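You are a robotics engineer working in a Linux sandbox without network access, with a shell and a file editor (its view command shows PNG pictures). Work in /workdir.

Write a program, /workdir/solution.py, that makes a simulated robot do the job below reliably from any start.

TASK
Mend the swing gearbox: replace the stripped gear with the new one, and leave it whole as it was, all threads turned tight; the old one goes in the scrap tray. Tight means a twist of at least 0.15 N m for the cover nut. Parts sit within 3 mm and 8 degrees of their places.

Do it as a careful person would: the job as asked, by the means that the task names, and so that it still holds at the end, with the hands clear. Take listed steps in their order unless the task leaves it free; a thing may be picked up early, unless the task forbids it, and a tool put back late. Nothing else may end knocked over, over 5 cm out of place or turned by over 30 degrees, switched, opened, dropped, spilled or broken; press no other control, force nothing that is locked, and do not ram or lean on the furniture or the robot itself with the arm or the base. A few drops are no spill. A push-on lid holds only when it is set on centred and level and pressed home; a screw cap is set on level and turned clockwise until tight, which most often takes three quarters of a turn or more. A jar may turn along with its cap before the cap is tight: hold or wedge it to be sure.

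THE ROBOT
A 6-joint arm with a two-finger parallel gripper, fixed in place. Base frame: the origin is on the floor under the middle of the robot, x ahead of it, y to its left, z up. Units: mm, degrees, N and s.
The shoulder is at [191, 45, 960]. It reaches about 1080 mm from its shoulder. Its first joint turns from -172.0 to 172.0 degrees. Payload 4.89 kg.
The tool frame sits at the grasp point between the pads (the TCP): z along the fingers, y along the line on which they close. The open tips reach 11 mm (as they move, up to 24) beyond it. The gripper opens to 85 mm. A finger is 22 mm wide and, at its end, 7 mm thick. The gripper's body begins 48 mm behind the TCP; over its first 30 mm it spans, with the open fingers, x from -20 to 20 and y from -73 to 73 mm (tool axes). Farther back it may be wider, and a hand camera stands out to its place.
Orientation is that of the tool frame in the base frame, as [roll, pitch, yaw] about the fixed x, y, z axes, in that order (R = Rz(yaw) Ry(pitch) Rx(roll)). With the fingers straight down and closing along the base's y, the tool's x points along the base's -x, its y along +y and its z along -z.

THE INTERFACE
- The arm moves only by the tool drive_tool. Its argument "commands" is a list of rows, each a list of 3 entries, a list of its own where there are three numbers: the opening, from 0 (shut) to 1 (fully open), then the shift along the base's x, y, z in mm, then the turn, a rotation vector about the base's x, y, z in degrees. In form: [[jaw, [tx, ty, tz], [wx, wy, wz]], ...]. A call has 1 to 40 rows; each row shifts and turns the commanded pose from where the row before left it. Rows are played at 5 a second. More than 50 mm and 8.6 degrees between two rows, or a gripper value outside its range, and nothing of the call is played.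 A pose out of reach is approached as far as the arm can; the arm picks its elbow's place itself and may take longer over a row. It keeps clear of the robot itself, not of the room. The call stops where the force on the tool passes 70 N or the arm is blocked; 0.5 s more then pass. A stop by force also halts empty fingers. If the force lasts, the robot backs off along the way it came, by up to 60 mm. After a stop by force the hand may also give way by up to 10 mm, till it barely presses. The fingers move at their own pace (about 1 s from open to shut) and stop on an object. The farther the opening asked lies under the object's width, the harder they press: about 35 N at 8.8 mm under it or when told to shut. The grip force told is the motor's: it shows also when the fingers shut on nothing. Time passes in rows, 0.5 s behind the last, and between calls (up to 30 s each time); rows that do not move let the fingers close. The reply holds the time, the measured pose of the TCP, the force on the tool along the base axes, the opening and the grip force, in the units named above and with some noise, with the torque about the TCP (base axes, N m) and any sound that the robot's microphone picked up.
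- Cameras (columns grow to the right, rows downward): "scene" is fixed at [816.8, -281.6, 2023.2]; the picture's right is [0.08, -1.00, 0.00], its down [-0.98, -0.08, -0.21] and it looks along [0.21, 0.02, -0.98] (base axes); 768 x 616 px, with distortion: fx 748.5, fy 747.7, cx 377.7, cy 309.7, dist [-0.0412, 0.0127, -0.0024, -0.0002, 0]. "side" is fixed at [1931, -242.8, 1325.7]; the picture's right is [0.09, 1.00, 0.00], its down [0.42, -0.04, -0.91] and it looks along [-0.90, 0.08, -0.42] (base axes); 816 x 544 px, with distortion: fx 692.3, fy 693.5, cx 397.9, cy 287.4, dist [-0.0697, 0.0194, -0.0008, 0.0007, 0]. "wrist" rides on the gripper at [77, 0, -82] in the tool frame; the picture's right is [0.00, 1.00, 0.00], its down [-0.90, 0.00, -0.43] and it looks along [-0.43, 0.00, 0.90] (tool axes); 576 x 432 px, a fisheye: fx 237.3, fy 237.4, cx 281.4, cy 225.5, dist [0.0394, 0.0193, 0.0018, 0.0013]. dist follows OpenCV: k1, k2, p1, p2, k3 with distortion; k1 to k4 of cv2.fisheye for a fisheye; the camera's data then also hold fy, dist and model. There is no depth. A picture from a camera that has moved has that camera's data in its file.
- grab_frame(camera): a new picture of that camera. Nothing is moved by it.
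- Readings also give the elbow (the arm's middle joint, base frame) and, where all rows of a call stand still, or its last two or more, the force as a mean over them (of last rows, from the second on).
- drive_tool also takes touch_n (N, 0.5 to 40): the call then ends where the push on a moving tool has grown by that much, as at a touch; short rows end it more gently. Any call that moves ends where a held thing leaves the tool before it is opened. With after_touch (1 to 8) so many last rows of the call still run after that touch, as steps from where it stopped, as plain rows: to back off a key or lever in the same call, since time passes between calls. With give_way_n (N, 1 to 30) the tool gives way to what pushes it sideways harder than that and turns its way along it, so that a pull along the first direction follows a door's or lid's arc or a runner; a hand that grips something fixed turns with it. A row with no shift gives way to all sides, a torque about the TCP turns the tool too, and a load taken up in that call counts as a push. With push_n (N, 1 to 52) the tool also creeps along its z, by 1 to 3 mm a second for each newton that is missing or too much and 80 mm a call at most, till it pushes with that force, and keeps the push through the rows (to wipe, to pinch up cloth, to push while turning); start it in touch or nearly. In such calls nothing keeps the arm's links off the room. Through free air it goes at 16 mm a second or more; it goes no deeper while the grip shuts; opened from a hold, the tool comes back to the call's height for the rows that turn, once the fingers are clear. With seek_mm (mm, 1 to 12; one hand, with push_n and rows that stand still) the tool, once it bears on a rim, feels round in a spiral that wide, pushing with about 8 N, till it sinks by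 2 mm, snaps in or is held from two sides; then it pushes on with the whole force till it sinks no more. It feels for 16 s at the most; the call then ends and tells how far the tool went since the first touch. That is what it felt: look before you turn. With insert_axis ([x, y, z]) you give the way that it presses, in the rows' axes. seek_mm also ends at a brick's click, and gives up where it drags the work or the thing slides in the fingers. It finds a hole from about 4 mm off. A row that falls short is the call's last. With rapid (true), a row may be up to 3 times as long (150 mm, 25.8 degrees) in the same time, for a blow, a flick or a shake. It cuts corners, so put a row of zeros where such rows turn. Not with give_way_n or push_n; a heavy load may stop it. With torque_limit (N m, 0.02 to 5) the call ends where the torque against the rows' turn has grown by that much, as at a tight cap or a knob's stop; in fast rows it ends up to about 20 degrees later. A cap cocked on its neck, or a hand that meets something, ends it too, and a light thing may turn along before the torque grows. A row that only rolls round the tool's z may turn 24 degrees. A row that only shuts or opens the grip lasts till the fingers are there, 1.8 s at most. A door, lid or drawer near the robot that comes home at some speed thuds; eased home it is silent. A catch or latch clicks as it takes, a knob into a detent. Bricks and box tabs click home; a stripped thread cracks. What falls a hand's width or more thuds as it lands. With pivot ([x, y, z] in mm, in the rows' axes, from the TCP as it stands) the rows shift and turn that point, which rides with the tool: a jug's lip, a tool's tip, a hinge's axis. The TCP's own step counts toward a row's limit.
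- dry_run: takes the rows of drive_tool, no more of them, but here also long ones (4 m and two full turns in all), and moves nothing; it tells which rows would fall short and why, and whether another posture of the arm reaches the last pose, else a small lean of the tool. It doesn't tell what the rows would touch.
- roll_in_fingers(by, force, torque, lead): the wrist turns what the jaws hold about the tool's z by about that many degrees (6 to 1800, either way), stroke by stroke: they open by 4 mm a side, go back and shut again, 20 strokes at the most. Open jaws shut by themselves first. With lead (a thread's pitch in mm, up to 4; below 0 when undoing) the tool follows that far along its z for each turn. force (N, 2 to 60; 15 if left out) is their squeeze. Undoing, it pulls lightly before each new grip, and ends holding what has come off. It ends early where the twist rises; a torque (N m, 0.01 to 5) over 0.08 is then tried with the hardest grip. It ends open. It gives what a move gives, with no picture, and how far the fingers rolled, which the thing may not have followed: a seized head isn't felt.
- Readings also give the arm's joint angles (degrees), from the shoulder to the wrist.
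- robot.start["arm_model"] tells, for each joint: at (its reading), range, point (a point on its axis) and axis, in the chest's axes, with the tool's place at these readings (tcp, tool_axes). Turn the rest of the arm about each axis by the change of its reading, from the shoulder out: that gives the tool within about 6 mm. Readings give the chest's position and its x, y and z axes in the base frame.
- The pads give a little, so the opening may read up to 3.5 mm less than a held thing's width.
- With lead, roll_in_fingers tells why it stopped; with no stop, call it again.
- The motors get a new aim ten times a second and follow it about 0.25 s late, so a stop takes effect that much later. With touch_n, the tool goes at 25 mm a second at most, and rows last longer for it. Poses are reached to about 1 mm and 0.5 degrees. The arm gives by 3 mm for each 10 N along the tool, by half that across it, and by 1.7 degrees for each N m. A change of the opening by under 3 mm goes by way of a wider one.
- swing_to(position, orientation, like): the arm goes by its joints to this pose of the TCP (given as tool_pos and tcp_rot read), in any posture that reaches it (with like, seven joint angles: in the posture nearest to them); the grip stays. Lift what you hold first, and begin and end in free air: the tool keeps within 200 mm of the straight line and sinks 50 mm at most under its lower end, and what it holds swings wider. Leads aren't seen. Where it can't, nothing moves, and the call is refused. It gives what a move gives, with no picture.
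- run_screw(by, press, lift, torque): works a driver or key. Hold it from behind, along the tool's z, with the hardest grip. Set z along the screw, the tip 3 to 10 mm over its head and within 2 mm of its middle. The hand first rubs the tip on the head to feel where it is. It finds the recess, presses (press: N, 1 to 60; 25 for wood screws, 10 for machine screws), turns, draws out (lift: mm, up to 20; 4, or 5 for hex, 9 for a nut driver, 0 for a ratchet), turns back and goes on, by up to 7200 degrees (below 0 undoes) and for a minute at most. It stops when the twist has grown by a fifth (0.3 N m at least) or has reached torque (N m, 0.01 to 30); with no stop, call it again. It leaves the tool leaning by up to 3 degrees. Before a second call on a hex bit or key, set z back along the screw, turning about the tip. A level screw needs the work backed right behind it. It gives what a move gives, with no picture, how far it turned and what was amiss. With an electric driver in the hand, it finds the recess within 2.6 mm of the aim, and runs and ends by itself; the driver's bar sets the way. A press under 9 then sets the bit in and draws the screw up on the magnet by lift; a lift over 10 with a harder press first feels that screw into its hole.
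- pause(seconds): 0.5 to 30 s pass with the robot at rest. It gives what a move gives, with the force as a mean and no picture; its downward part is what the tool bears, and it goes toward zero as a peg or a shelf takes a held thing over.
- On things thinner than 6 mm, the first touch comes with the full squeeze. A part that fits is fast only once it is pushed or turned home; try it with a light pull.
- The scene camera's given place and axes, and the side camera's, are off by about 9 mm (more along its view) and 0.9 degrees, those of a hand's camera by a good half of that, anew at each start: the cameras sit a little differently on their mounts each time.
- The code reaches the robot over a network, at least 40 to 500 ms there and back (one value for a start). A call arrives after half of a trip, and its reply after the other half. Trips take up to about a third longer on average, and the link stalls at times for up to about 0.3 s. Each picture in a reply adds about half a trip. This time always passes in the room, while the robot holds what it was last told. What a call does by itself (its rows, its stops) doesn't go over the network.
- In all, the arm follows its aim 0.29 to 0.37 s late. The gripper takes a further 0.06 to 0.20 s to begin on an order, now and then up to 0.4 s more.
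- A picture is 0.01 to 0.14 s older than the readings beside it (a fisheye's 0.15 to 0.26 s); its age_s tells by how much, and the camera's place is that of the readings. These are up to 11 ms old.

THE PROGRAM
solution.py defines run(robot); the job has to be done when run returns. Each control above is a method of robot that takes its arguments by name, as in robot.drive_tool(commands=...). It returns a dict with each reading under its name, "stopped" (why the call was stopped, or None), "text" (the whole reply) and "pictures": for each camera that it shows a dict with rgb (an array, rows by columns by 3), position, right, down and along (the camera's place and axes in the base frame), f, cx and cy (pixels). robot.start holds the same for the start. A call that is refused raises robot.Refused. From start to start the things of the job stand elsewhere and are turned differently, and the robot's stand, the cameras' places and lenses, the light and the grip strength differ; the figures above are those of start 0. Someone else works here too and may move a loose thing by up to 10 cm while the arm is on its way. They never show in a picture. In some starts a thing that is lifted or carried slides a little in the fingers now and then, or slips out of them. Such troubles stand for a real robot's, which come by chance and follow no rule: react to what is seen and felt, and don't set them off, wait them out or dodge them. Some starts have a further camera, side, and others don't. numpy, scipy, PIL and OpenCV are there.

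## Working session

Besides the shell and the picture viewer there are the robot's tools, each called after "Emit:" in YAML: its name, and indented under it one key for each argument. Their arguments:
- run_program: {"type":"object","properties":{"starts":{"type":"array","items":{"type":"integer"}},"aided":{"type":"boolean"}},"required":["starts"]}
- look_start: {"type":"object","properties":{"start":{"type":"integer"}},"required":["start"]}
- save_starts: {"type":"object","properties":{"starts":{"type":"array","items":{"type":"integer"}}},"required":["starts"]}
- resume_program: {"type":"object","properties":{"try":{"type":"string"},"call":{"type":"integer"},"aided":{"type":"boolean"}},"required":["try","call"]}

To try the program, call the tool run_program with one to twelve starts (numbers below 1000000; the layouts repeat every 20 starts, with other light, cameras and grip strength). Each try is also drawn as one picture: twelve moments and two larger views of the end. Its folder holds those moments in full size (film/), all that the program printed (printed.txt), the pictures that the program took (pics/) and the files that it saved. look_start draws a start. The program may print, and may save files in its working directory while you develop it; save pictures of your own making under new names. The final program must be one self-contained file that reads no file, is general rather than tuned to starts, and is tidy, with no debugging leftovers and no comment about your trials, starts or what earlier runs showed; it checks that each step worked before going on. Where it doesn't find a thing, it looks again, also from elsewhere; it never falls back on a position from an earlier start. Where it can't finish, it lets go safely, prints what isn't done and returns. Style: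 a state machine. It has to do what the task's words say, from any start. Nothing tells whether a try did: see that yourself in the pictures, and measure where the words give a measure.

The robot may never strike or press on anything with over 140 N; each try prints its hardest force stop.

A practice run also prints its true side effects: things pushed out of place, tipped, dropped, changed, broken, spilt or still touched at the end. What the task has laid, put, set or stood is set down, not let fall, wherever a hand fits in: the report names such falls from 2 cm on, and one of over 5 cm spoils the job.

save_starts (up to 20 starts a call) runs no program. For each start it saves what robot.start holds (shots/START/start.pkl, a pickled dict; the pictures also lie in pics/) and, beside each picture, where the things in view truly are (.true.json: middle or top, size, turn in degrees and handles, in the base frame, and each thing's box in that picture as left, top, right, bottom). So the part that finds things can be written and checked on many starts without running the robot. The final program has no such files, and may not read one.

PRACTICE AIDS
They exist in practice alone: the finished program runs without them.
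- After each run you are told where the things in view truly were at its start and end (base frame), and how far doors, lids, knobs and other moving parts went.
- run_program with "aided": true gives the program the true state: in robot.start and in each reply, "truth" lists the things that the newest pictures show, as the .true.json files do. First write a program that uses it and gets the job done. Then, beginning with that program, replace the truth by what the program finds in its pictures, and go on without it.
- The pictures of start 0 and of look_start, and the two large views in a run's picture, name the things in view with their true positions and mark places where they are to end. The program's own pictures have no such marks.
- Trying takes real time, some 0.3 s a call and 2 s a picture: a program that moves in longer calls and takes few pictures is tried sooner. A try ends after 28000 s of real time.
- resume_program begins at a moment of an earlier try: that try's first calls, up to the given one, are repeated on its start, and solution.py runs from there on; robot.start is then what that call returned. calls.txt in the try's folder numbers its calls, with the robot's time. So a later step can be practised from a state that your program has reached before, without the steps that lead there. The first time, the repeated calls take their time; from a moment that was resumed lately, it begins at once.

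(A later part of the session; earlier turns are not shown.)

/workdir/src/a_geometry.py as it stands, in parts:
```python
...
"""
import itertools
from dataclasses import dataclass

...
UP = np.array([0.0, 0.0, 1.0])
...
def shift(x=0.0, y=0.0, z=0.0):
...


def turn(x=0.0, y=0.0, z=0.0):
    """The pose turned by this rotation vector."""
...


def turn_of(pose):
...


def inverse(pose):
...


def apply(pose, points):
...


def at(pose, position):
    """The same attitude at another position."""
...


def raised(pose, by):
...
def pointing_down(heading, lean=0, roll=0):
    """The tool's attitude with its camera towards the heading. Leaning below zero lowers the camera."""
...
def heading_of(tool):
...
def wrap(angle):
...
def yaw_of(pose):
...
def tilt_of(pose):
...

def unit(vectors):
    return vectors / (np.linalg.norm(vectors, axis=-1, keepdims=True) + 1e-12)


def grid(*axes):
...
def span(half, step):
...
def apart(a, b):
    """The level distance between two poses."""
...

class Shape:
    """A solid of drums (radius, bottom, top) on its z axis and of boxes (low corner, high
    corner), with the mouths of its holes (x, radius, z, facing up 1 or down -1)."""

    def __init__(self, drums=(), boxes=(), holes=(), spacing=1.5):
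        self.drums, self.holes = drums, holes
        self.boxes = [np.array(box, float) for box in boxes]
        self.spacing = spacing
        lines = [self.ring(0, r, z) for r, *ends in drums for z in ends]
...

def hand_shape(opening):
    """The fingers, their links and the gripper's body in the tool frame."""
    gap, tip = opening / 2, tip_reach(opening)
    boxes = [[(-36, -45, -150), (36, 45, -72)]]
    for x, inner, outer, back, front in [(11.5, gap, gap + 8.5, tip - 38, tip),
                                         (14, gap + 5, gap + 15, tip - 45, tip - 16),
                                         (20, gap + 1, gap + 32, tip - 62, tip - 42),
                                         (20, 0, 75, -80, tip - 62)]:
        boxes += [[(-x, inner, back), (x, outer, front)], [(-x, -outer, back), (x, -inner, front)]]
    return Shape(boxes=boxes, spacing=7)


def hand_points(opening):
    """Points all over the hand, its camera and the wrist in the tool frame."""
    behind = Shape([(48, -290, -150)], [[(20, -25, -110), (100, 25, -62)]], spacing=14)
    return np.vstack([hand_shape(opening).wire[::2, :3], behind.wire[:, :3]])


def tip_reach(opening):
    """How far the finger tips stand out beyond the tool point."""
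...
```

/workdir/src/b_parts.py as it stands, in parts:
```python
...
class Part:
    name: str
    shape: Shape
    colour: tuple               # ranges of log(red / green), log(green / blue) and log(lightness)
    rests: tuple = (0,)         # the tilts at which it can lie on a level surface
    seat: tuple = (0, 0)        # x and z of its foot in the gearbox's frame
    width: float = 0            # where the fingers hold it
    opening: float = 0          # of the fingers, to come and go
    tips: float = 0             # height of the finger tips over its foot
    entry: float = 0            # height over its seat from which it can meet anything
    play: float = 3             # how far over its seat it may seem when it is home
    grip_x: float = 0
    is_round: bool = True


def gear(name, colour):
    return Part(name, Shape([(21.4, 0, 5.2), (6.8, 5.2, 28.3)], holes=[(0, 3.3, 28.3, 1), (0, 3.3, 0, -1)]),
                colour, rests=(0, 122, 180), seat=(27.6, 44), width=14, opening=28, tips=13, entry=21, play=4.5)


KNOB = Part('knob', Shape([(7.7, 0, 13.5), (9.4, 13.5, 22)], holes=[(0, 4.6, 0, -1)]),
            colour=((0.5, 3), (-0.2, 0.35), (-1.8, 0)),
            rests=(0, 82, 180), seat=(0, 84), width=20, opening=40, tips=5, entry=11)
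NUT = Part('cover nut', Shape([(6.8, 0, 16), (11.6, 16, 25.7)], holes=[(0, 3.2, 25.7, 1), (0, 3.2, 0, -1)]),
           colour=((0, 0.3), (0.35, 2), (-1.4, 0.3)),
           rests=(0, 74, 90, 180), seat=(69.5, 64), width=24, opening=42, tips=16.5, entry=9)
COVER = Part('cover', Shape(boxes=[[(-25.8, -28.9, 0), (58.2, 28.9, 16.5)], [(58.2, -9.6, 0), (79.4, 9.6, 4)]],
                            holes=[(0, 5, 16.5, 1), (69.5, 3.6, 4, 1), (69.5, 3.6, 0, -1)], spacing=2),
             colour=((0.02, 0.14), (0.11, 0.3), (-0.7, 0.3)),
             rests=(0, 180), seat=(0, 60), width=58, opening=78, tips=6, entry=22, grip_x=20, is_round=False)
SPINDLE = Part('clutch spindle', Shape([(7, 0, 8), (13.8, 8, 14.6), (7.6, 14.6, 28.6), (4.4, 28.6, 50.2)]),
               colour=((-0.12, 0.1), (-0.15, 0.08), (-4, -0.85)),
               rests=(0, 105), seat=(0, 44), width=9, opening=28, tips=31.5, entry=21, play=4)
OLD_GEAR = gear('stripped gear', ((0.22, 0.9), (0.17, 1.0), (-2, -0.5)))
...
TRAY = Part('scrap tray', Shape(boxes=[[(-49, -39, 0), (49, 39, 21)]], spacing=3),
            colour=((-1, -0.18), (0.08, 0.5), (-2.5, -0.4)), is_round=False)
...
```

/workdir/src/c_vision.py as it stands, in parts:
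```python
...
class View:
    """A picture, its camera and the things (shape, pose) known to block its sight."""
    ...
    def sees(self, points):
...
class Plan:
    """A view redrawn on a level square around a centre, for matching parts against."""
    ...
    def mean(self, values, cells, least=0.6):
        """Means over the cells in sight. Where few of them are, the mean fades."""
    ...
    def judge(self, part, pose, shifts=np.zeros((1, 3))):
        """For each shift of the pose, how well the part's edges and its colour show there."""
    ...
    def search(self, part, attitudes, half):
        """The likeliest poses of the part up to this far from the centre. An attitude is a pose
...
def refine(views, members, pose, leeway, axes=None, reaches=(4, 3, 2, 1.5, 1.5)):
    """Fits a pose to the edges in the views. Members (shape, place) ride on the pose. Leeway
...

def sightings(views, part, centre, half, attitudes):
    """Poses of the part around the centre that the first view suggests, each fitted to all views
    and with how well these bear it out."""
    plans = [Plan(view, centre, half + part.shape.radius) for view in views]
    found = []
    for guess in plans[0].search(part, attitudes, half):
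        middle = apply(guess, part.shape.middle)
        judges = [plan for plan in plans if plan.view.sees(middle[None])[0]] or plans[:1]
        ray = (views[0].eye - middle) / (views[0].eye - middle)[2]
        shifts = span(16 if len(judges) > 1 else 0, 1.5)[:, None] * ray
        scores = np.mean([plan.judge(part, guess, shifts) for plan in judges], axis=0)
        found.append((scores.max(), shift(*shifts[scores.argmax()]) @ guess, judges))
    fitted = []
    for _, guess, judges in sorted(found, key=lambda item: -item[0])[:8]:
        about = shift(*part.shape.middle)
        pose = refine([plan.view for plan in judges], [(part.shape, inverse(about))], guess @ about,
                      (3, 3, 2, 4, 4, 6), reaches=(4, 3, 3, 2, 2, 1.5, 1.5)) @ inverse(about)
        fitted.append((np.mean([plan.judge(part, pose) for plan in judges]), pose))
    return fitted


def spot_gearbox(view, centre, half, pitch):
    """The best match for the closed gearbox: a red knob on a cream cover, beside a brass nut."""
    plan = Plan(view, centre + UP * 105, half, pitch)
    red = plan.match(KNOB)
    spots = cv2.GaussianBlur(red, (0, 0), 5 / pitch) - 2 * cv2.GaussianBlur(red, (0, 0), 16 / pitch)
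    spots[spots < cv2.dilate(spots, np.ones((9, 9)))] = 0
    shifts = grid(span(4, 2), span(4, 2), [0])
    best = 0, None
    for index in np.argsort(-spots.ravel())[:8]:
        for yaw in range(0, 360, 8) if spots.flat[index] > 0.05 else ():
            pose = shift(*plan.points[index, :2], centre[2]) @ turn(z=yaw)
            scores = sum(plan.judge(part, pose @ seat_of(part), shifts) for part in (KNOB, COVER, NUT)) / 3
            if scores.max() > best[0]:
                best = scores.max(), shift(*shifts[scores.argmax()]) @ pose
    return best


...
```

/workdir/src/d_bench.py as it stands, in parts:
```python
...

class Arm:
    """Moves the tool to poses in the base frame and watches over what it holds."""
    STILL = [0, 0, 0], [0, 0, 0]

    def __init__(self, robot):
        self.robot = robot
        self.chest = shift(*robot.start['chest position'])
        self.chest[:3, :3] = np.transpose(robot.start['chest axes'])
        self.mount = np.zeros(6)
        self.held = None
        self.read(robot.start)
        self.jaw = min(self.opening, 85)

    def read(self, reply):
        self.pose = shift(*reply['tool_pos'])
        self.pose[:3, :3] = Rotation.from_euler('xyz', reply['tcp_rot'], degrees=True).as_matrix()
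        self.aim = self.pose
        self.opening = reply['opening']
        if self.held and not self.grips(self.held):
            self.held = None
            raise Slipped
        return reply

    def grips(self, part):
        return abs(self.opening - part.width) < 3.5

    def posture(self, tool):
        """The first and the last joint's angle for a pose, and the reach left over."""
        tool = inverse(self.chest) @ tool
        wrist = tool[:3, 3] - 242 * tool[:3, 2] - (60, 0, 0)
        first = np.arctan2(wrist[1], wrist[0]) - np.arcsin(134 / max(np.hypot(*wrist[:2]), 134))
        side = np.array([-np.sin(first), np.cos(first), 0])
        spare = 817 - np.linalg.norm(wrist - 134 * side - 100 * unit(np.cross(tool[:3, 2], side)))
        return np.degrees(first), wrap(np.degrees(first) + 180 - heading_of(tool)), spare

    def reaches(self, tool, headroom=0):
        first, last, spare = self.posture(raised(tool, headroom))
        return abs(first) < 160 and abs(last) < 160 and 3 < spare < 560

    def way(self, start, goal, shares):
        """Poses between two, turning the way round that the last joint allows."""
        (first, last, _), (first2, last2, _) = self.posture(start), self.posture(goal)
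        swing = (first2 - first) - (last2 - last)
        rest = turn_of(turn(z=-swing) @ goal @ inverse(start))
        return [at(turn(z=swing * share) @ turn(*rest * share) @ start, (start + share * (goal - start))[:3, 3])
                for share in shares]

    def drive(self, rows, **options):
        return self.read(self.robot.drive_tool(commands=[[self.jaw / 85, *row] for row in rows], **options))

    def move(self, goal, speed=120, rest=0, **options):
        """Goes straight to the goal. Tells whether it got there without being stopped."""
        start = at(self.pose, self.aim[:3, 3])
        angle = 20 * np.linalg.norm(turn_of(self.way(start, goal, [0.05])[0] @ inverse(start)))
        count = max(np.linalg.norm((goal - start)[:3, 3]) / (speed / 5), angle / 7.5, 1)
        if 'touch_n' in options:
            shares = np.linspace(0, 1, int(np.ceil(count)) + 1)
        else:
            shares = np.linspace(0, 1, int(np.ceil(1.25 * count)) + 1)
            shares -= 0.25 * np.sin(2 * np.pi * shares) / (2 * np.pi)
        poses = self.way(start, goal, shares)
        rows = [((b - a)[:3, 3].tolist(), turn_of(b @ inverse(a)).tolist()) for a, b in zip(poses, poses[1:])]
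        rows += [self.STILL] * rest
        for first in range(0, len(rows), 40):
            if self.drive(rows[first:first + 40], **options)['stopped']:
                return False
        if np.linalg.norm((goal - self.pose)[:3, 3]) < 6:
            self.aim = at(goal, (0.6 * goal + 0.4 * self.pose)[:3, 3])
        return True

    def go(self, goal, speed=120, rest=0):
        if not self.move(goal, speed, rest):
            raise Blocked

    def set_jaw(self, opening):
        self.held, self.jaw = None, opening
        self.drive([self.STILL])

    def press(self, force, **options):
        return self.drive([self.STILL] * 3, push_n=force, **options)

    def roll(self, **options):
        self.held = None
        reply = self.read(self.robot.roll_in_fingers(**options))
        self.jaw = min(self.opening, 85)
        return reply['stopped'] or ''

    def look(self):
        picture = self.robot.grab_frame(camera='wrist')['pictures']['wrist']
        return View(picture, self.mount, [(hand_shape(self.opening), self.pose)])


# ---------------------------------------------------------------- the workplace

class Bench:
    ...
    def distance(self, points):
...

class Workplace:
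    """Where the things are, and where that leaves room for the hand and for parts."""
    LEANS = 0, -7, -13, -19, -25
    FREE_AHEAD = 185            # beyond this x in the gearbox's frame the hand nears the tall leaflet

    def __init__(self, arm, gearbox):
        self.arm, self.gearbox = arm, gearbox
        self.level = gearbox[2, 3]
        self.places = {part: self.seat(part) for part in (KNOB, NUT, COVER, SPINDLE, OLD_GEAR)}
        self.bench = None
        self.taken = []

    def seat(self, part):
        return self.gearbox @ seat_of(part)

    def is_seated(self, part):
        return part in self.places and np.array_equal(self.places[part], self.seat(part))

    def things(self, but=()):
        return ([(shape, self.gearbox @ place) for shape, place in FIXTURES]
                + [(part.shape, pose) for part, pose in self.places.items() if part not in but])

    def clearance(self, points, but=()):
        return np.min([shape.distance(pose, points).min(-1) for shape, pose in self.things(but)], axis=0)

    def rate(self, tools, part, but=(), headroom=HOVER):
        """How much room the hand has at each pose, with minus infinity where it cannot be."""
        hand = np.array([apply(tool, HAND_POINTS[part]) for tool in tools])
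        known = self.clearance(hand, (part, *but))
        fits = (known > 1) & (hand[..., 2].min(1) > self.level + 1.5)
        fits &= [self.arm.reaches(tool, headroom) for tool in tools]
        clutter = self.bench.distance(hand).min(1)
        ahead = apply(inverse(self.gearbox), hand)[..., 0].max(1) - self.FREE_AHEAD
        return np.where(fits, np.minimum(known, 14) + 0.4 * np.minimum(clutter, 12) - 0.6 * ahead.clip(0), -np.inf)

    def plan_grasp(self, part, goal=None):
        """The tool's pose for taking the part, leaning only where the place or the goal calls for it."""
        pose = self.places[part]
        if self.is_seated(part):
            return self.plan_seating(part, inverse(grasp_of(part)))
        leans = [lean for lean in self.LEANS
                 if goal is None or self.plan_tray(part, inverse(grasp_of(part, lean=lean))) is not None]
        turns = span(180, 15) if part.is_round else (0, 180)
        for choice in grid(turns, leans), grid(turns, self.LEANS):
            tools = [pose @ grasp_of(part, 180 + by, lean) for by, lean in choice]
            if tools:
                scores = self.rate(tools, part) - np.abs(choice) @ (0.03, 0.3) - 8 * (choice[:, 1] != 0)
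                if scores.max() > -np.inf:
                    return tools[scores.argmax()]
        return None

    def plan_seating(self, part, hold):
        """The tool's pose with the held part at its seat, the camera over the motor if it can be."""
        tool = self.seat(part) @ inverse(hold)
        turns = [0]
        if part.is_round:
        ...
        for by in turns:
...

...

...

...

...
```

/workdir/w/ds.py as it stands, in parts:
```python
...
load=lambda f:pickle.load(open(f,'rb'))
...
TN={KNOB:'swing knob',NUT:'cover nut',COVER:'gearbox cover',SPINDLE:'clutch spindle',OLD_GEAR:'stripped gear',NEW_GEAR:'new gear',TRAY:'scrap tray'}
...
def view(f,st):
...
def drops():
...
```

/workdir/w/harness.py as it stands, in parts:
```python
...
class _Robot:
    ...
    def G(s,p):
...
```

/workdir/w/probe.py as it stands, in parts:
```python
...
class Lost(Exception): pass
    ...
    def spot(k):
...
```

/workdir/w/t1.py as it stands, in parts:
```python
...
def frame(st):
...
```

View /workdir/w/m.png

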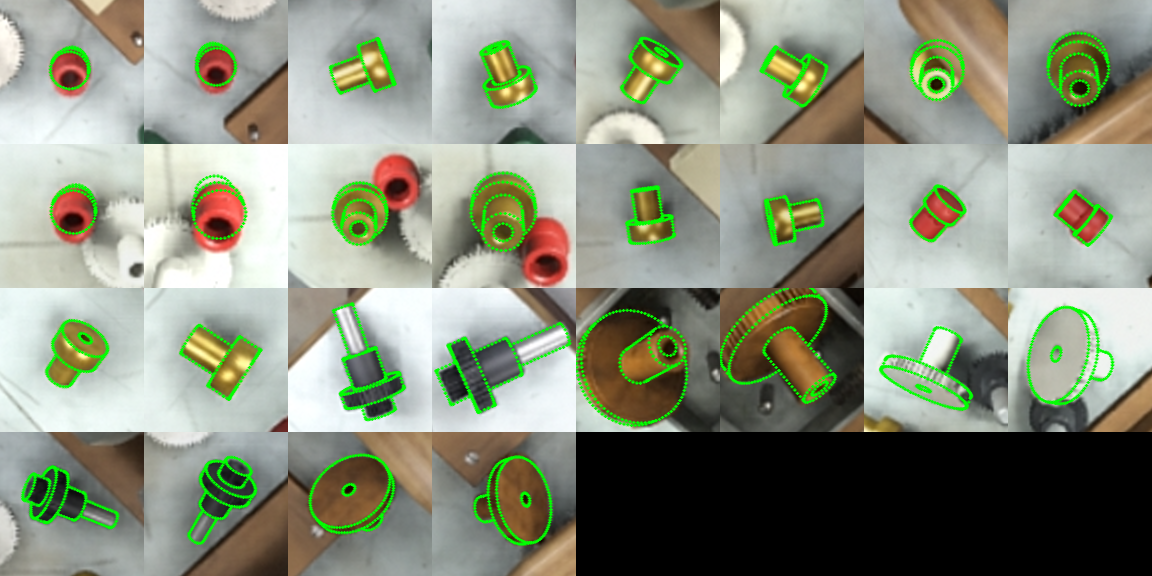

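```bash
cd /workdir/src; python - <<'E'
p='a_geometry.py'; s=open(p).read()
s=s.replace('''def hand_shape(opening):''','''@functools.lru_cache(256)
def hand_shape(opening):''')
s=s.replace("import itertools\n","import functools\nimport itertools\n")
s=s.replace('''def hand_points(opening):
    """Points all over the hand, its camera and the wrist in the tool frame."""
    behind = Shape([(48, -290, -150)], [[(20, -25, -110), (100, 25, -62)]], spacing=14)
    return np.vstack([hand_shape(opening).wire[::2, :3], behind.wire[:, :3]])
''','''@functools.lru_cache(256)
def hand_points(opening, width):
    """Points all over the hand and its camera in the tool frame, with its finger tips both at
    this opening and closed to this width."""
    behind = Shape([(48, -240, -150)], [[(20, -25, -110), (100, 25, -62)]], spacing=14)
    tips = [grid((-11, 0, 11), (-gap - 7.5, -gap, gap, gap + 7.5), [tip_reach(2 * gap)])
            for gap in (opening / 2, width / 2)]
    return np.vstack([hand_shape(opening).wire[::2, :3], behind.wire[:, :3], *tips])
''')
s=s.replace('''def unit(vectors):''','''def angle_between(a, b):
    return np.linalg.norm(turn_of(a @ inverse(b)))


def unit(vectors):''')
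open(p,'w').write(s)

p='b_parts.py'; s=open(p).read()
s=s.replace('''    seat: tuple = (0, 0) ''','''    topple: float = 0           # let go at a tilt up to this, it still comes to stand
    seat: tuple = (0, 0) ''')
s=s.replace("rests=(0, 122, 180), seat=(27.6, 44), width=14, opening=28, tips=13, entry=21, play=4.5)","rests=(0, 122, 180), topple=40,\n                seat=(27.6, 44), width=14, opening=28, tips=13, entry=21, play=4.5)")
s=s.replace("rests=(0, 82, 180),","rests=(0, 82, 180), topple=15,").replace("rests=(0, 74, 90, 180),","rests=(0, 74, 90, 180), topple=11,")
s=s.replace("rests=(0, 180), seat=(0, 60), width=58, opening=78, tips=6, entry=22, grip_x=20, is_round=False)","rests=(0, -90, 180), topple=40, seat=(0, 60), width=58, opening=78, tips=6, entry=22,\n             grip_x=20, is_round=False)")
s=s.replace("rests=(0, 105),","rests=(0, 105), topple=12,")
i=s.index('BOARD = ')
s=s[:i]+'''

def hollow_box(low, high, floor, *more):
    """An open box with thin walls and its floor at this height, and more boxes with it."""
    (x, y, z), (x2, y2, top) = low, high
    return Shape(boxes=[[low, (x2, y2, floor)], [low, (x + 3, y2, top)], [low, (x2, y + 3, top)],
                        [(x2 - 3, y, z), high], [(x, y2 - 3, z), high], *more], spacing=20)


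TRAY_FLOOR = 4
TRAY_BODY = hollow_box((-50, -40, 0), (50, 40, 22), TRAY_FLOOR)
BOARD = Shape(boxes=[[(-150, -42, 0), (103, 69, 8)]], spacing=20)
HOUSING = hollow_box((-25, -27, 8), (57, 27, 65), 44, [(57, -11, 8), (82, 11, 60)], [(66, -4, 60), (73, 4, 72)],
                     [(25, -3, 44), (31, 3, 65)], [(-25, 8, 44), (8, 21, 59)], [(86, -36, 8), (98, -24, 22)])
MOTOR = Shape([(46, 50, 123), (5, 20, 160)], spacing=20)
FIXTURES = [(BOARD, shift()), (HOUSING, shift()), (MOTOR, shift(0, 14, 52) @ turn(y=-90))]
BENCH_GUESS = 760
HOVER = 32                      # how far back from a grasp the open hand is clear of the part
LEAN_RANGE = -25, 65            # of the tool while it sets a part down


@dataclass
class Grip:
    """The tool's pose on a part, the part's width there and the opening to come and go with."""
    tool: np.ndarray
    width: float
    opening: float


def seat_of(part):
    return shift(part.seat[0], 0, part.seat[1])


def grasp_of(part, heading=180, lean=0):
    """The tool's usual pose in the frame of the part that it holds."""
    return shift(part.grip_x, 0, part.tips + 8) @ pointing_down(heading, lean) @ shift(z=8 - tip_reach(part.width))


def pinches_of(part, heading, lean):
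    """Every way to hold the part with the tool turned so: the tool's pose in the part's frame,
    the width held, and how far the grip is from failing."""
    wire = part.shape.wire[::2, :3]
    for radius, bottom, top in part.shape.drums or [(part.width / 2, 0, part.shape.height)]:
        wider = wire[np.abs(wire[:, 1]) > radius + 0.3]
        line = grid([part.grip_x], [0], np.arange(bottom + 0.5, top))
        for z, depth in grid(np.arange(bottom + 2, top, 2.5), (3, 5, 8)):
            grasp = shift(part.grip_x, 0, z) @ pointing_down(heading, lean) @ shift(z=depth - tip_reach(2 * radius))
            across, _, along = apply(inverse(grasp), line).T
            within = np.sort(np.minimum(11 - np.abs(across), tip_reach(2 * radius) - along))[-4]
            free = hand_shape(2 * radius).distance(grasp, wider).min(initial=9)
            if within > 2.5 and free > 1.5:
                yield grasp, 2 * radius, min(within, free + 1, 7)


def lean_to_stand(part, hold):
    """How the tool leans to set the held part down, and the tilt at which the part comes to rest:
    upright if the hand can lean that far, else on its side."""
    lean = np.degrees(np.arctan2(hold[0, 2], -hold[2, 2]))
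    lean += 360 * (lean < -150)
    for rest in 0, np.copysign(part.rests[1], lean):
        tool_lean = np.clip(lean - rest, *LEAN_RANGE)
        if abs(lean - rest - tool_lean) <= part.topple:
            break
    return tool_lean, rest


def bottom_of(part, pose):
    return apply(pose, part.shape.wire[:, :3])[:, 2].min()


def attitudes_of(part, tilts, level):
    """The part lying on a level at these tilts, turned every way that shows."""
    poses = [turn(z=yaw) @ turn(y=tilt) for tilt in tilts
             for yaw in range(0, 360, 9 if not part.is_round else 360 if tilt % 180 == 0 else 20)]
    return [raised(pose, level - bottom_of(part, pose)) for pose in poses]


def settle(part, pose, level):
    """The pose at rest on the level that is next to this pose, or None if there is none near."""
    excess = min((tilt_of(pose) - abs(rest) for rest in part.rests), key=abs)
    if abs(excess) > 9 or abs(bottom_of(part, pose) - level) > 4.5:
        return None
    middle = shift(*apply(pose, part.shape.middle))
    pose = middle @ turn(*unit(np.cross(pose[:3, 2], UP)) * excess) @ inverse(middle) @ pose
    return raised(pose, level - bottom_of(part, pose))
'''
open(p,'w').write(s)

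p='c_vision.py'; s=open(p).read()
i=s.index('def sightings('); j=s.index('def spot_gearbox(')
s=s[:i]+'''def sightings(views, part, centre, half, attitudes, support):
    """Poses of the part around the centre that the first view suggests, each with how well all
    views bear it out. support tells the height of what lies under a pose."""
    plans = [Plan(view, centre, half + part.shape.radius) for view in views]
    guesses = []
    for guess in plans[0].search(part, attitudes, half):
        middle = apply(guess, part.shape.middle)
        judges = [plan for plan in plans if plan.view.sees(middle[None])[0]] or plans[:1]
        rises = np.arange(0, 19 if len(judges) > 1 else 1, 2)
        shifts = rises[:, None] * (views[0].eye - middle) / (views[0].eye - middle)[2]
        scores = np.mean([plan.judge(part, guess, shifts) for plan in judges], axis=0)
        guesses.append((scores.max(), shift(*shifts[scores.argmax()]) @ guess, judges))
    found = []
    about = shift(*part.shape.middle)
    for _, guess, judges in sorted(guesses, key=lambda item: -item[0])[:10]:
        seeing, members = [plan.view for plan in judges], [(part.shape, inverse(about))]
        pose = refine(seeing, members, guess @ about, (3, 3, 1, 4, 4, 6), reaches=(4, 3, 3, 2, 2, 1.5)) @ inverse(about)
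        level = support(part, pose)
        resting = settle(part, pose, level)
        if resting is not None:
            resting = refine(seeing, members, resting @ about, (3, 3, 0, 0, 0, 6)) @ inverse(about)
            found.append((np.mean([plan.judge(part, resting) for plan in judges]), resting))
        if bottom_of(part, pose) > level - 2:
            found.append((np.mean([plan.judge(part, pose) for plan in judges]) - 0.13, pose))
    return found


'''+s[j:]
open(p,'w').write(s)

p='d_bench.py'; s=open(p).read()
i=s.index('class Arm:'); j=s.index('# ---------------------------------------------------------------- the workplace')
s=s[:i]+'''class Arm:
    """Moves the tool to poses in the base frame and watches over what it holds."""
    STILL = [0, 0, 0], [0, 0, 0]

    def __init__(self, robot):
        self.robot = robot
        self.chest = shift(*robot.start['chest position'])
        self.chest[:3, :3] = np.transpose(robot.start['chest axes'])
        self.mount = np.zeros(6)
        self.held = 0               # the width of what it holds
        self.read(robot.start)
        self.jaw = min(self.opening, 85)

    def read(self, reply):
        self.pose = shift(*reply['tool_pos'])
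        self.pose[:3, :3] = Rotation.from_euler('xyz', reply['tcp_rot'], degrees=True).as_matrix()
        self.aim = self.pose
        self.opening = reply['opening']
        if self.held and not self.grips(self.held):
            self.held = 0
            raise Slipped
        return reply

    def grips(self, width):
        return abs(self.opening - width) < 3.5

    def posture(self, tool):
        """For a pose: the first and the last joint's angle, the reach left over, and the middles
        of the three wrist joints."""
        tool = inverse(self.chest) @ tool
        wrist = tool[:3, 3] - 242 * tool[:3, 2]
        x, y, _ = wrist - (60, 0, 0)
        first = np.arctan2(y, x) - np.arcsin(134 / max(np.hypot(x, y), 134))
        side = np.array([-np.sin(first), np.cos(first), 0])
        inner = wrist - 100 * unit(np.cross(tool[:3, 2], side))
        spare = 817 - np.linalg.norm(inner - 134 * side - (60, 0, 0))
        return (np.degrees(first), wrap(np.degrees(first) + 180 - heading_of(tool)), spare,
                apply(self.chest, [wrist, inner, inner - 134 * side]))

    def reaches(self, tool, headroom=0):
        first, last, spare, _ = self.posture(raised(tool, headroom))
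        return abs(first) < 160 and abs(last) < 160 - 0.3 * (180 - tilt_of(tool)) and 3 < spare < 560

    def way(self, start, goal, shares):
        """Poses between two, turning the way round that the last joint allows."""
        (first, last, *_), (first2, last2, *_) = self.posture(start), self.posture(goal)
        swing = (first2 - first) - (last2 - last)
        rest = turn_of(turn(z=-swing) @ goal @ inverse(start))
        return [at(turn(z=swing * share) @ turn(*rest * share) @ start, (start + share * (goal - start))[:3, 3])
                for share in shares]

    def drive(self, rows, **options):
        return self.read(self.robot.drive_tool(commands=[[self.jaw / 85, *row] for row in rows], **options))

    def move(self, goal, speed=120, rest=0, **options):
        """Goes straight to the goal. Tells whether it got there."""
        start = at(self.pose, self.aim[:3, 3])
        angle = 20 * angle_between(*self.way(start, goal, [0, 0.05]))
        count = max(np.linalg.norm((goal - start)[:3, 3]) / (speed / 5), angle / (5 if self.held else 6.5), 1)
        if 'touch_n' in options:
            shares = np.linspace(0, 1, int(np.ceil(count)) + 1)
        else:
            shares = np.linspace(0, 1, int(np.ceil(1.1 * count)) + 1)
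            shares -= 0.3 * np.sin(2 * np.pi * shares) / (2 * np.pi)
        poses = self.way(start, goal, shares)
        rows = [((b - a)[:3, 3].tolist(), turn_of(b @ inverse(a)).tolist()) for a, b in zip(poses, poses[1:])]
        rows += [self.STILL] * rest
        for first in range(0, len(rows), 40):
            if self.drive(rows[first:first + 40], **options)['stopped']:
                return False
        miss = np.linalg.norm((goal - self.pose)[:3, 3])
        if miss < 6:
            self.aim = at(goal, (0.7 * goal + 0.3 * self.pose)[:3, 3])
        return miss < 15 and angle_between(goal, self.pose) < 6

    def go(self, goal, speed=120, rest=0):
        if not self.move(goal, speed, rest):
            raise Blocked

    def set_jaw(self, opening):
        self.held, self.jaw = 0, opening
        self.drive([self.STILL])

    def press(self, force, **options):
        return self.drive([self.STILL] * 3, push_n=force, **options)

    def roll(self, **options):
        """Turns what stands between the fingers, stroke by stroke. Tells why it stopped."""
        self.held = 0
        reply = self.read(self.robot.roll_in_fingers(**options))
        self.jaw = min(self.opening, 85)
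        return reply['stopped'] or ''

    def look(self):
        picture = self.robot.grab_frame(camera='wrist')['pictures']['wrist']
        return View(picture, self.mount, [(hand_shape(self.opening), self.pose)])


'''+s[j:]
i=s.index('class Workplace:')
s=s[:i]+'''class Workplace:
    """Where the things are, and where that leaves room for the hand and for parts."""
    LEANS = 0, -7, -13, -19, -25
    FREE_AHEAD = 185            # beyond this x in the gearbox's frame the hand nears the tall leaflet

    def __init__(self, arm, gearbox):
        self.arm, self.gearbox = arm, gearbox
        self.level = gearbox[2, 3]
        self.places = {part: self.seat(part) for part in (KNOB, NUT, COVER, SPINDLE, OLD_GEAR)}
        self.bench = None
        self.taken = []         # (shape, pose) where a part could not be set down
        self.barred = []        # poses that the tool could not get to

    def seat(self, part):
        return self.gearbox @ seat_of(part)

    def is_seated(self, part):
        return part in self.places and np.array_equal(self.places[part], self.seat(part))

    def is_on_seat_axis(self, part, pose):
        return apart(pose, self.seat(part)) < 3 and tilt_of(pose) < 12 and pose[2, 3] > self.level + 30

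    def things(self, but=None):
        return ([(shape, self.gearbox @ place) for shape, place in FIXTURES]
                + [(TRAY_BODY if part is TRAY else part.shape, pose)
                   for part, pose in self.places.items() if part is not but])

    def support(self, part, pose):
        """The height of what lies under the part."""
        middle = apply(pose, part.shape.middle)
        below = middle - np.arange(0, middle[2] - self.level, 0.5)[:, None] * UP
        solid = np.any([shape.distance(place, below) < 0 for shape, place in self.things(part)], axis=0)
        return below[solid.argmax(), 2] + 0.25 if solid.any() else self.level

    def clearance(self, points, but=None):
        return np.min([shape.distance(pose, points).min(-1) for shape, pose in self.things(but)], axis=0)

    def rate(self, tools, part, width, opening):
        """How much room the hand has at each pose, with minus infinity where it cannot be."""
        scores = np.full(len(tools), -np.inf)
        points = hand_points(opening, width)
        fit_for = [k for k, tool in enumerate(tools) if apply(tool, points)[:, 2].min() > self.level + 1.4
                   and self.arm.reaches(tool) and self.arm.reaches(tool, HOVER)
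                   and not any(apart(tool, bad) < 10 and angle_between(tool, bad) < 14 for bad in self.barred)]
        for first in range(0, len(fit_for), 200):
            some = fit_for[first:first + 200]
            hand = np.array([apply(tools[k], points) for k in some])
            joints = np.array([self.arm.posture(tools[k])[3] for k in some])
            known = np.minimum(self.clearance(hand, part), self.clearance(joints, part) - 60)
            clutter = self.bench.distance(hand).min(1)
            along = [apply(inverse(self.gearbox), p)[..., 0].max(1) for p in (hand, joints)]
            ahead = np.maximum(along[0], along[1] + 45 - 0.3 * (joints[:, 0, 2] - self.level - 160)) - self.FREE_AHEAD
            low = self.level + 165 - joints[..., 2].min(1)
            rating = np.minimum(known, 14) + 0.4 * np.minimum(clutter, 12) - 0.6 * ahead.clip(0) - 0.1 * low.clip(0)
            scores[some] = np.where((known > -1.5) & (low < 60), rating + 3 * np.minimum(known - 2, 0), -np.inf)
        return scores

    def plan_grasp(self, part, for_tray):
        """The best grip on the part. It leans only where the part's place or the tray's calls for it."""
        pose = self.places[part]
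        if self.is_on_seat_axis(part, pose):
            tool = self.plan_seating(part, inverse(grasp_of(part)))
            return None if tool is None else Grip(raised(tool, (pose - self.seat(part))[2, 3]), part.width, part.opening)
        if tilt_of(pose) > 12:
            return self.plan_rescue(part, pose)
        turns = span(180, 15) if part.is_round else (0, 180)
        leans = [lean for lean in self.LEANS
                 if not for_tray or self.plan_tray(part, inverse(grasp_of(part, lean=lean))) is not None]
        choices = grid(turns, self.LEANS)
        tools = [pose @ grasp_of(part, 180 + by, lean) for by, lean in choices]
        scores = self.rate(tools, part, part.width, part.opening) - np.abs(choices) @ (0.03, 0.3)
        scores += 40 * np.isin(choices[:, 1], leans) + 10 * (choices[:, 1] == 0)
        return Grip(tools[scores.argmax()], part.width, part.opening) if scores.max() > -np.inf else None

    def plan_rescue(self, part, pose):
        """The grip on a part that has toppled which lets the hand turn it most nearly upright."""
        turns = [0]
        if part.is_round:
            pose = pose @ turn(z=np.degrees(np.arctan2(-pose[2, 1], -pose[2, 0])))
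            turns = span(180, 20) if tilt_of(pose) > 170 else span(20, 20)
        pitch = np.degrees(np.arctan2(-pose[2, 0], pose[2, 2]))
        best = -np.inf, None
        for (heading, sign), lean in itertools.product(((0, 1), (180, -1)), (-34, -27, -15, 0, 15, 30)):
            for grasp, width, safety in pinches_of(part, heading, lean + sign * pitch):
                hold, opening = inverse(grasp), min(width + 16, 85)
                tool_lean, rest = lean_to_stand(part, hold)
                down = pointing_down(0, tool_lean)
                fall = max(bottom_of(part, down @ hold) - apply(down, hand_points(opening, width))[:, 2].min(), -1)
                worth = 1.5 * safety + 25 * (rest == 0) - 1.5 * fall - 0.25 * tilt_of(down @ hold) - 0.05 * abs(tool_lean)
                if worth + 19 > best[0]:
                    tools = [pose @ turn(z=by) @ grasp for by in turns]
                    scores = worth + self.rate(tools, part, width, opening) - [30 * abs(tool[2, 1]) for tool in tools]
                    best = max(best, (scores.max(), Grip(tools[scores.argmax()], width, opening)), key=first_of)
        return best[1]

    def plan_seating(self, part, hold):
        """The tool's pose with the held part at its seat, the camera over the motor if it can be."""
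        tool = self.seat(part) @ inverse(hold)
        x, _, z = (inverse(hold) - grasp_of(part))[:3, 3] if not part.is_round else (
            apart(inverse(hold), shift()), 0, (inverse(hold) - grasp_of(part))[2, 3])
        if abs(x) > 6 or not -3 < z < 9 or tilt_of(tool) < 174:
            return None
        for by in yaw_of(self.gearbox) - heading_of(tool) + np.array([180, 0]) if part.is_round else [0]:
            tool = self.seat(part) @ turn(z=by) @ inverse(hold)
            if self.arm.reaches(tool, HOVER):
                return tool
        return None

    def plan_set_down(self, part, hold, spot, width, opening):
        """The best pose of the tool with the held part come to rest on the spot, and its rating.
        There has to be room for the next grasp as well."""
        tool_lean, rest = lean_to_stand(part, hold)
        headings = 180 + (span(180, 15) if part.is_round or abs(tool_lean) > 30 else np.array([0, 180]))
        tools, retakes = [], []
        for heading in headings:
            tool = at(self.gearbox, spot) @ pointing_down(heading, tool_lean)
            lowest = min(bottom_of(part, tool @ hold), apply(tool, hand_points(opening, width))[:, 2].min() - 1.5)
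            tools.append(shift(*(spot - apply(tool @ hold, part.shape.middle))[:2], spot[2] - lowest) @ tool)
            retake = pointing_down(heading + 180 * (rest < 0), -30) if rest else pointing_down(180)
            retakes.append(raised(at(self.gearbox, spot) @ retake, 35))
        scores = self.rate(tools, part, width, opening) - 0.05 * np.abs(headings - 180) * (abs(tool_lean) < 30)
        if rest:
            scores = np.minimum(scores, self.rate(retakes, part, part.width, part.opening))
        return scores.max(), tools[scores.argmax()]

    def plan_tray(self, part, hold):
        if lean_to_stand(part, hold)[0] > 10 or lean_to_stand(part, hold)[1]:
            return None
        score, tool = self.plan_set_down(part, hold, self.places[TRAY][:3, 3] + TRAY_FLOOR * UP, part.width, part.opening)
        return tool if score > -np.inf else None

    def plan_parking(self, part, hold, width, opening):
        """The tool's pose with the held part on a bare spot near the gearbox, where it can be
        taken again from straight above. The best spot for the cover is kept free for it."""
        others = self.things(part) + self.taken
        if part is not COVER and self.is_seated(COVER):
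            cover_hold = inverse(grasp_of(COVER))
            tool = self.plan_parking(COVER, cover_hold, COVER.width, COVER.opening)
            if tool is not None:
                others.append((COVER.shape, tool @ cover_hold))
        spots = [self.gearbox @ shift(x, y) for x, y in grid(span(200, 8), span(200, 8))]
        spots = [spot for spot in spots if self.arm.reaches(spot @ pointing_down(180), 100)]
        outline = (part.shape.wire[::8, :3] - part.shape.middle) * (1, 1, 0) + 3 * UP
        outlines = np.array([apply(spot, outline) for spot in spots])
        margin = self.bench.margin(outlines).min(1)
        room = np.min([shape.distance(pose, outlines).min(1) for shape, pose in others], axis=0)
        far = np.linalg.norm(outlines.mean(1) - apply(self.gearbox, (20, 0, 0)), axis=1)
        scores = np.minimum(margin, 26) + np.minimum(room, 32) - 0.06 * far
        best = -np.inf, None
        for index in [k for k in np.argsort(-scores) if margin[k] > 6 and room[k] > 6][:120]:
            if scores[index] + 19 > best[0]:
                score, tool = self.plan_set_down(part, hold, spots[index][:3, 3], width, opening)
                best = max(best, (score + scores[index], tool), key=first_of)
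        return best[1]

    def plan_travel(self, start, goal, points):
        """Poses over the start and over the goal, no higher than these points of the hand and its
        load need to pass between them."""
        height = min(start[2, 3], goal[2, 3])
        shares = np.linspace(0, 1, 4 + int(apart(start, goal) / 12 + angle_between(start, goal) / 8))[1:]
        while True:
            ends = [raised(pose, max(height - pose[2, 3], 0)) for pose in (start, goal)]
            way = self.arm.way(*ends, shares)
            swept = np.vstack([apply(pose, points) for pose in way])
            joints = np.vstack([self.arm.posture(pose)[3] for pose in way])
            if height > self.level + 190 or min(self.clearance(swept) - 9, self.bench.distance(swept).min() - 3,
                                                self.clearance(joints) - 60, joints[:, 2].min() - self.level - 120,
                                                swept[:, 2].min() - self.level - 9) > 0:
                return ends
            height += 6
'''
open(p,'w').write(s)
p='a_geometry.py'; s=open(p).read()
s=s.replace('''class Shape:''','''def first_of(items):
    return items[0]


class Shape:''')
open(p,'w').write(s)
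E
cd ../w; cat > t13.py <<'E'
from ds import *
class Rb: pass
ims=[]; out=[]
for n,part,V in drops():
    t=V[-1].d['truth'][TN[part]]; G=V[0].d['G']; c=np.array(t['centre']); t0=time.time()
    if t['tilt']<3 and part is COVER and n!='019_start1': continue
    st=int(n.split('start')[1]); r=Rb(); r.start=load(f'/workdir/shots/{st}/start.pkl'); w=Workplace(Arm(r),G); by={q.name:q for q in TN}
    w.places={by[k]:q for k,q in V[0].d['places'].items()}
    W=V[:2]
    S=sightings(W,part,np.r_[c[:2]+[23,-31],G[2,3]+12],110,attitudes_of(part,part.rests,G[2,3]),w.support); t1=time.time()
    if c[2]>800:
        for lev,tl in ((42,(0,25,50,75,100,125)),(72,part.rests)):
            S+=sightings(W,part,apply(G,(25,0,lev+12)),40,attitudes_of(part,tl,G[2,3]+lev),w.support)
    S.sort(key=lambda x:-x[0]); s,P=S[0]; out.append((n,part.name,P,V[0].d['places']))
    other=[('%.2f'%a,round(tilt_of(b))) for a,b in S if np.degrees(np.arccos(min(1,b[:3,2]@P[:3,2])))>25 or apart(b,P)>10][:1]
    print(n,part.name[:8],'true',t['tilt'],'got %.0f s %.2f'%(tilt_of(P),s),'err',(apply(P,part.shape.middle)-c).round(1),'bottom %.1f'%(bottom_of(part,P)-G[2,3]),other,'%.0f+%.0fs'%(t1-t0,time.time()-t1))
pickle.dump(out,open('dropfits.pkl','wb'))
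E
python t13.py
```

```text
017_start1 knob true 180 got 180 s 0.81 err [ 0.  -1.2 -0.6] bottom 0.0 [('0.74', 0)] 2+0s
017_start1 cover nu true 90 got 90 s 0.66 err [-0.4 -0.  -0. ] bottom 0.0 [('0.34', 90)] 3+0s
017_start12 knob true 0 got 0 s 1.08 err [ 0.   0.1 -0.7] bottom 0.0 [('0.69', 180)] 2+0s
017_start12 cover nu true 0 got 0 s 1.12 err [-0.2  0.2 -0.8] bottom 0.0 [('0.49', 178)] 5+0s
017_start16 knob true 0 got 0 s 0.99 err [ 0.8 -0.2 -0.5] bottom 0.0 [('0.68', 180)] 1+0s
017_start16 cover nu true 90 got 90 s 0.51 err [ 0.3 -0.2  0.1] bottom 0.0 [('0.33', 180)] 4+0s
017_start17 knob true 0 got 0 s 0.89 err [ 0.3 -0.4 -0.8] bottom 76.7 [('0.53', 180)] 2+3s
017_start17 cover nu true 180 got 180 s 0.69 err [ 0.5  0.6 -0.7] bottom 0.0 [('0.34', 74)] 6+0s
017_start2 knob true 0 got 0 s 0.98 err [-0.4 -0.8 -0.3] bottom 0.0 [('0.71', 180)] 1+0s
017_start2 cover nu true 0 got 0 s 1.03 err [ 0.1  0.4 -1. ] bottom 76.5 [('0.42', 180)] 4+7s
017_start3 knob true 180 got 180 s 0.77 err [-0.   0.2 -0.7] bottom 0.0 [('0.50', 82)] 2+0s
017_start3 cover nu true 180 got 180 s 0.84 err [ 0.3 -0.3 -0.8] bottom 0.0 [('0.47', 74)] 4+0s
017_start5 knob true 0 got 0 s 1.03 err [ 0.1  0.2 -0.6] bottom 0.0 [('0.72', 180)] 2+0s
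017_start5 cover nu true 74 got 74 s 0.52 err [-0.4  0.  -0.3] bottom 0.0 [('0.34', 90)] 4+0s
017_start8 knob true 81 got 82 s 0.80 err [-0.3 -0.6 -1.2] bottom 0.0 [('0.43', 180)] 2+0s
017_start8 cover nu true 74 got 74 s 0.83 err [-0.3 -1.1 -1. ] bottom 0.0 [('0.37', 180)] 5+0s
019_start1 cover true 0 got 0 s 0.84 err [-0.  -0.2 -0.4] bottom 0.0 [('0.66', 180)] 20+0s
019_start1 clutch s true 105 got 105 s 0.50 err [-0.1  0.3  0.1] bottom 0.0 [('0.23', 105)] 4+0s
019_start1 stripped true 0 got 0 s 0.85 err [ 0.1 -0.6 -0.5] bottom 0.0 [('0.60', 122)] 5+0s
019_start1 new gear true 0 got 0 s 0.89 err [-0.  -0.1 -0.5] bottom 0.0 [('0.64', 180)] 14+0s
020_start3 clutch s true 0 got 0 s 0.75 err [-0.5 -0.1 -0.6] bottom 0.0 [('0.27', 105)] 6+0s
020_start3 stripped true 49 got 49 s 0.61 err [-0.3 -0.1  0.8] bottom 46.1 [('0.46', 126)] 4+9s
020_start3 new gear true 121 got 122 s 0.60 err [ 0.1 -0.3 -0.3] bottom 0.0 [('0.35', 122)] 13+0s
021_start5 clutch s true 105 got 105 s 0.64 err [-0.6 -0.5  0.1] bottom 0.0 [('0.27', 105)] 3+0s
021_start5 stripped true 122 got 122 s 0.85 err [ 0.6 -0.2 -0.2] bottom 0.0 [('0.55', 127)] 5+0s
021_start5 new gear true 0 got 0 s 0.83 err [ 0.2 -0.3 -0.5] bottom 0.0 [('0.60', 122)] 12+0s
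022_start8 clutch s true 0 got 0 s 0.75 err [-0.2 -1.4 -1.2] bottom 0.0 [('0.29', 105)] 2+0s
022_start8 stripped true 0 got 0 s 0.83 err [ 0.2 -0.8 -1.2] bottom 0.0 [('0.59', 180)] 5+0s
022_start8 new gear true 0 got 0 s 0.83 err [ 0.6 -0.7 -1.2] bottom 0.0 [('0.60', 122)] 15+0s
023_start16 clutch s true 0 got 0 s 0.67 err [ 0.2 -0.4 -0.4] bottom 0.0 [('0.29', 105)] 3+0s
023_start16 stripped true 0 got 0 s 0.87 err [ 0.2  0.3 -0.3] bottom 0.0 [('0.62', 122)] 5+0s
023_start16 new gear true 0 got 0 s 0.88 err [ 0.3 -0.1 -0.3] bottom 0.0 [('0.60', 122)] 14+0s
```

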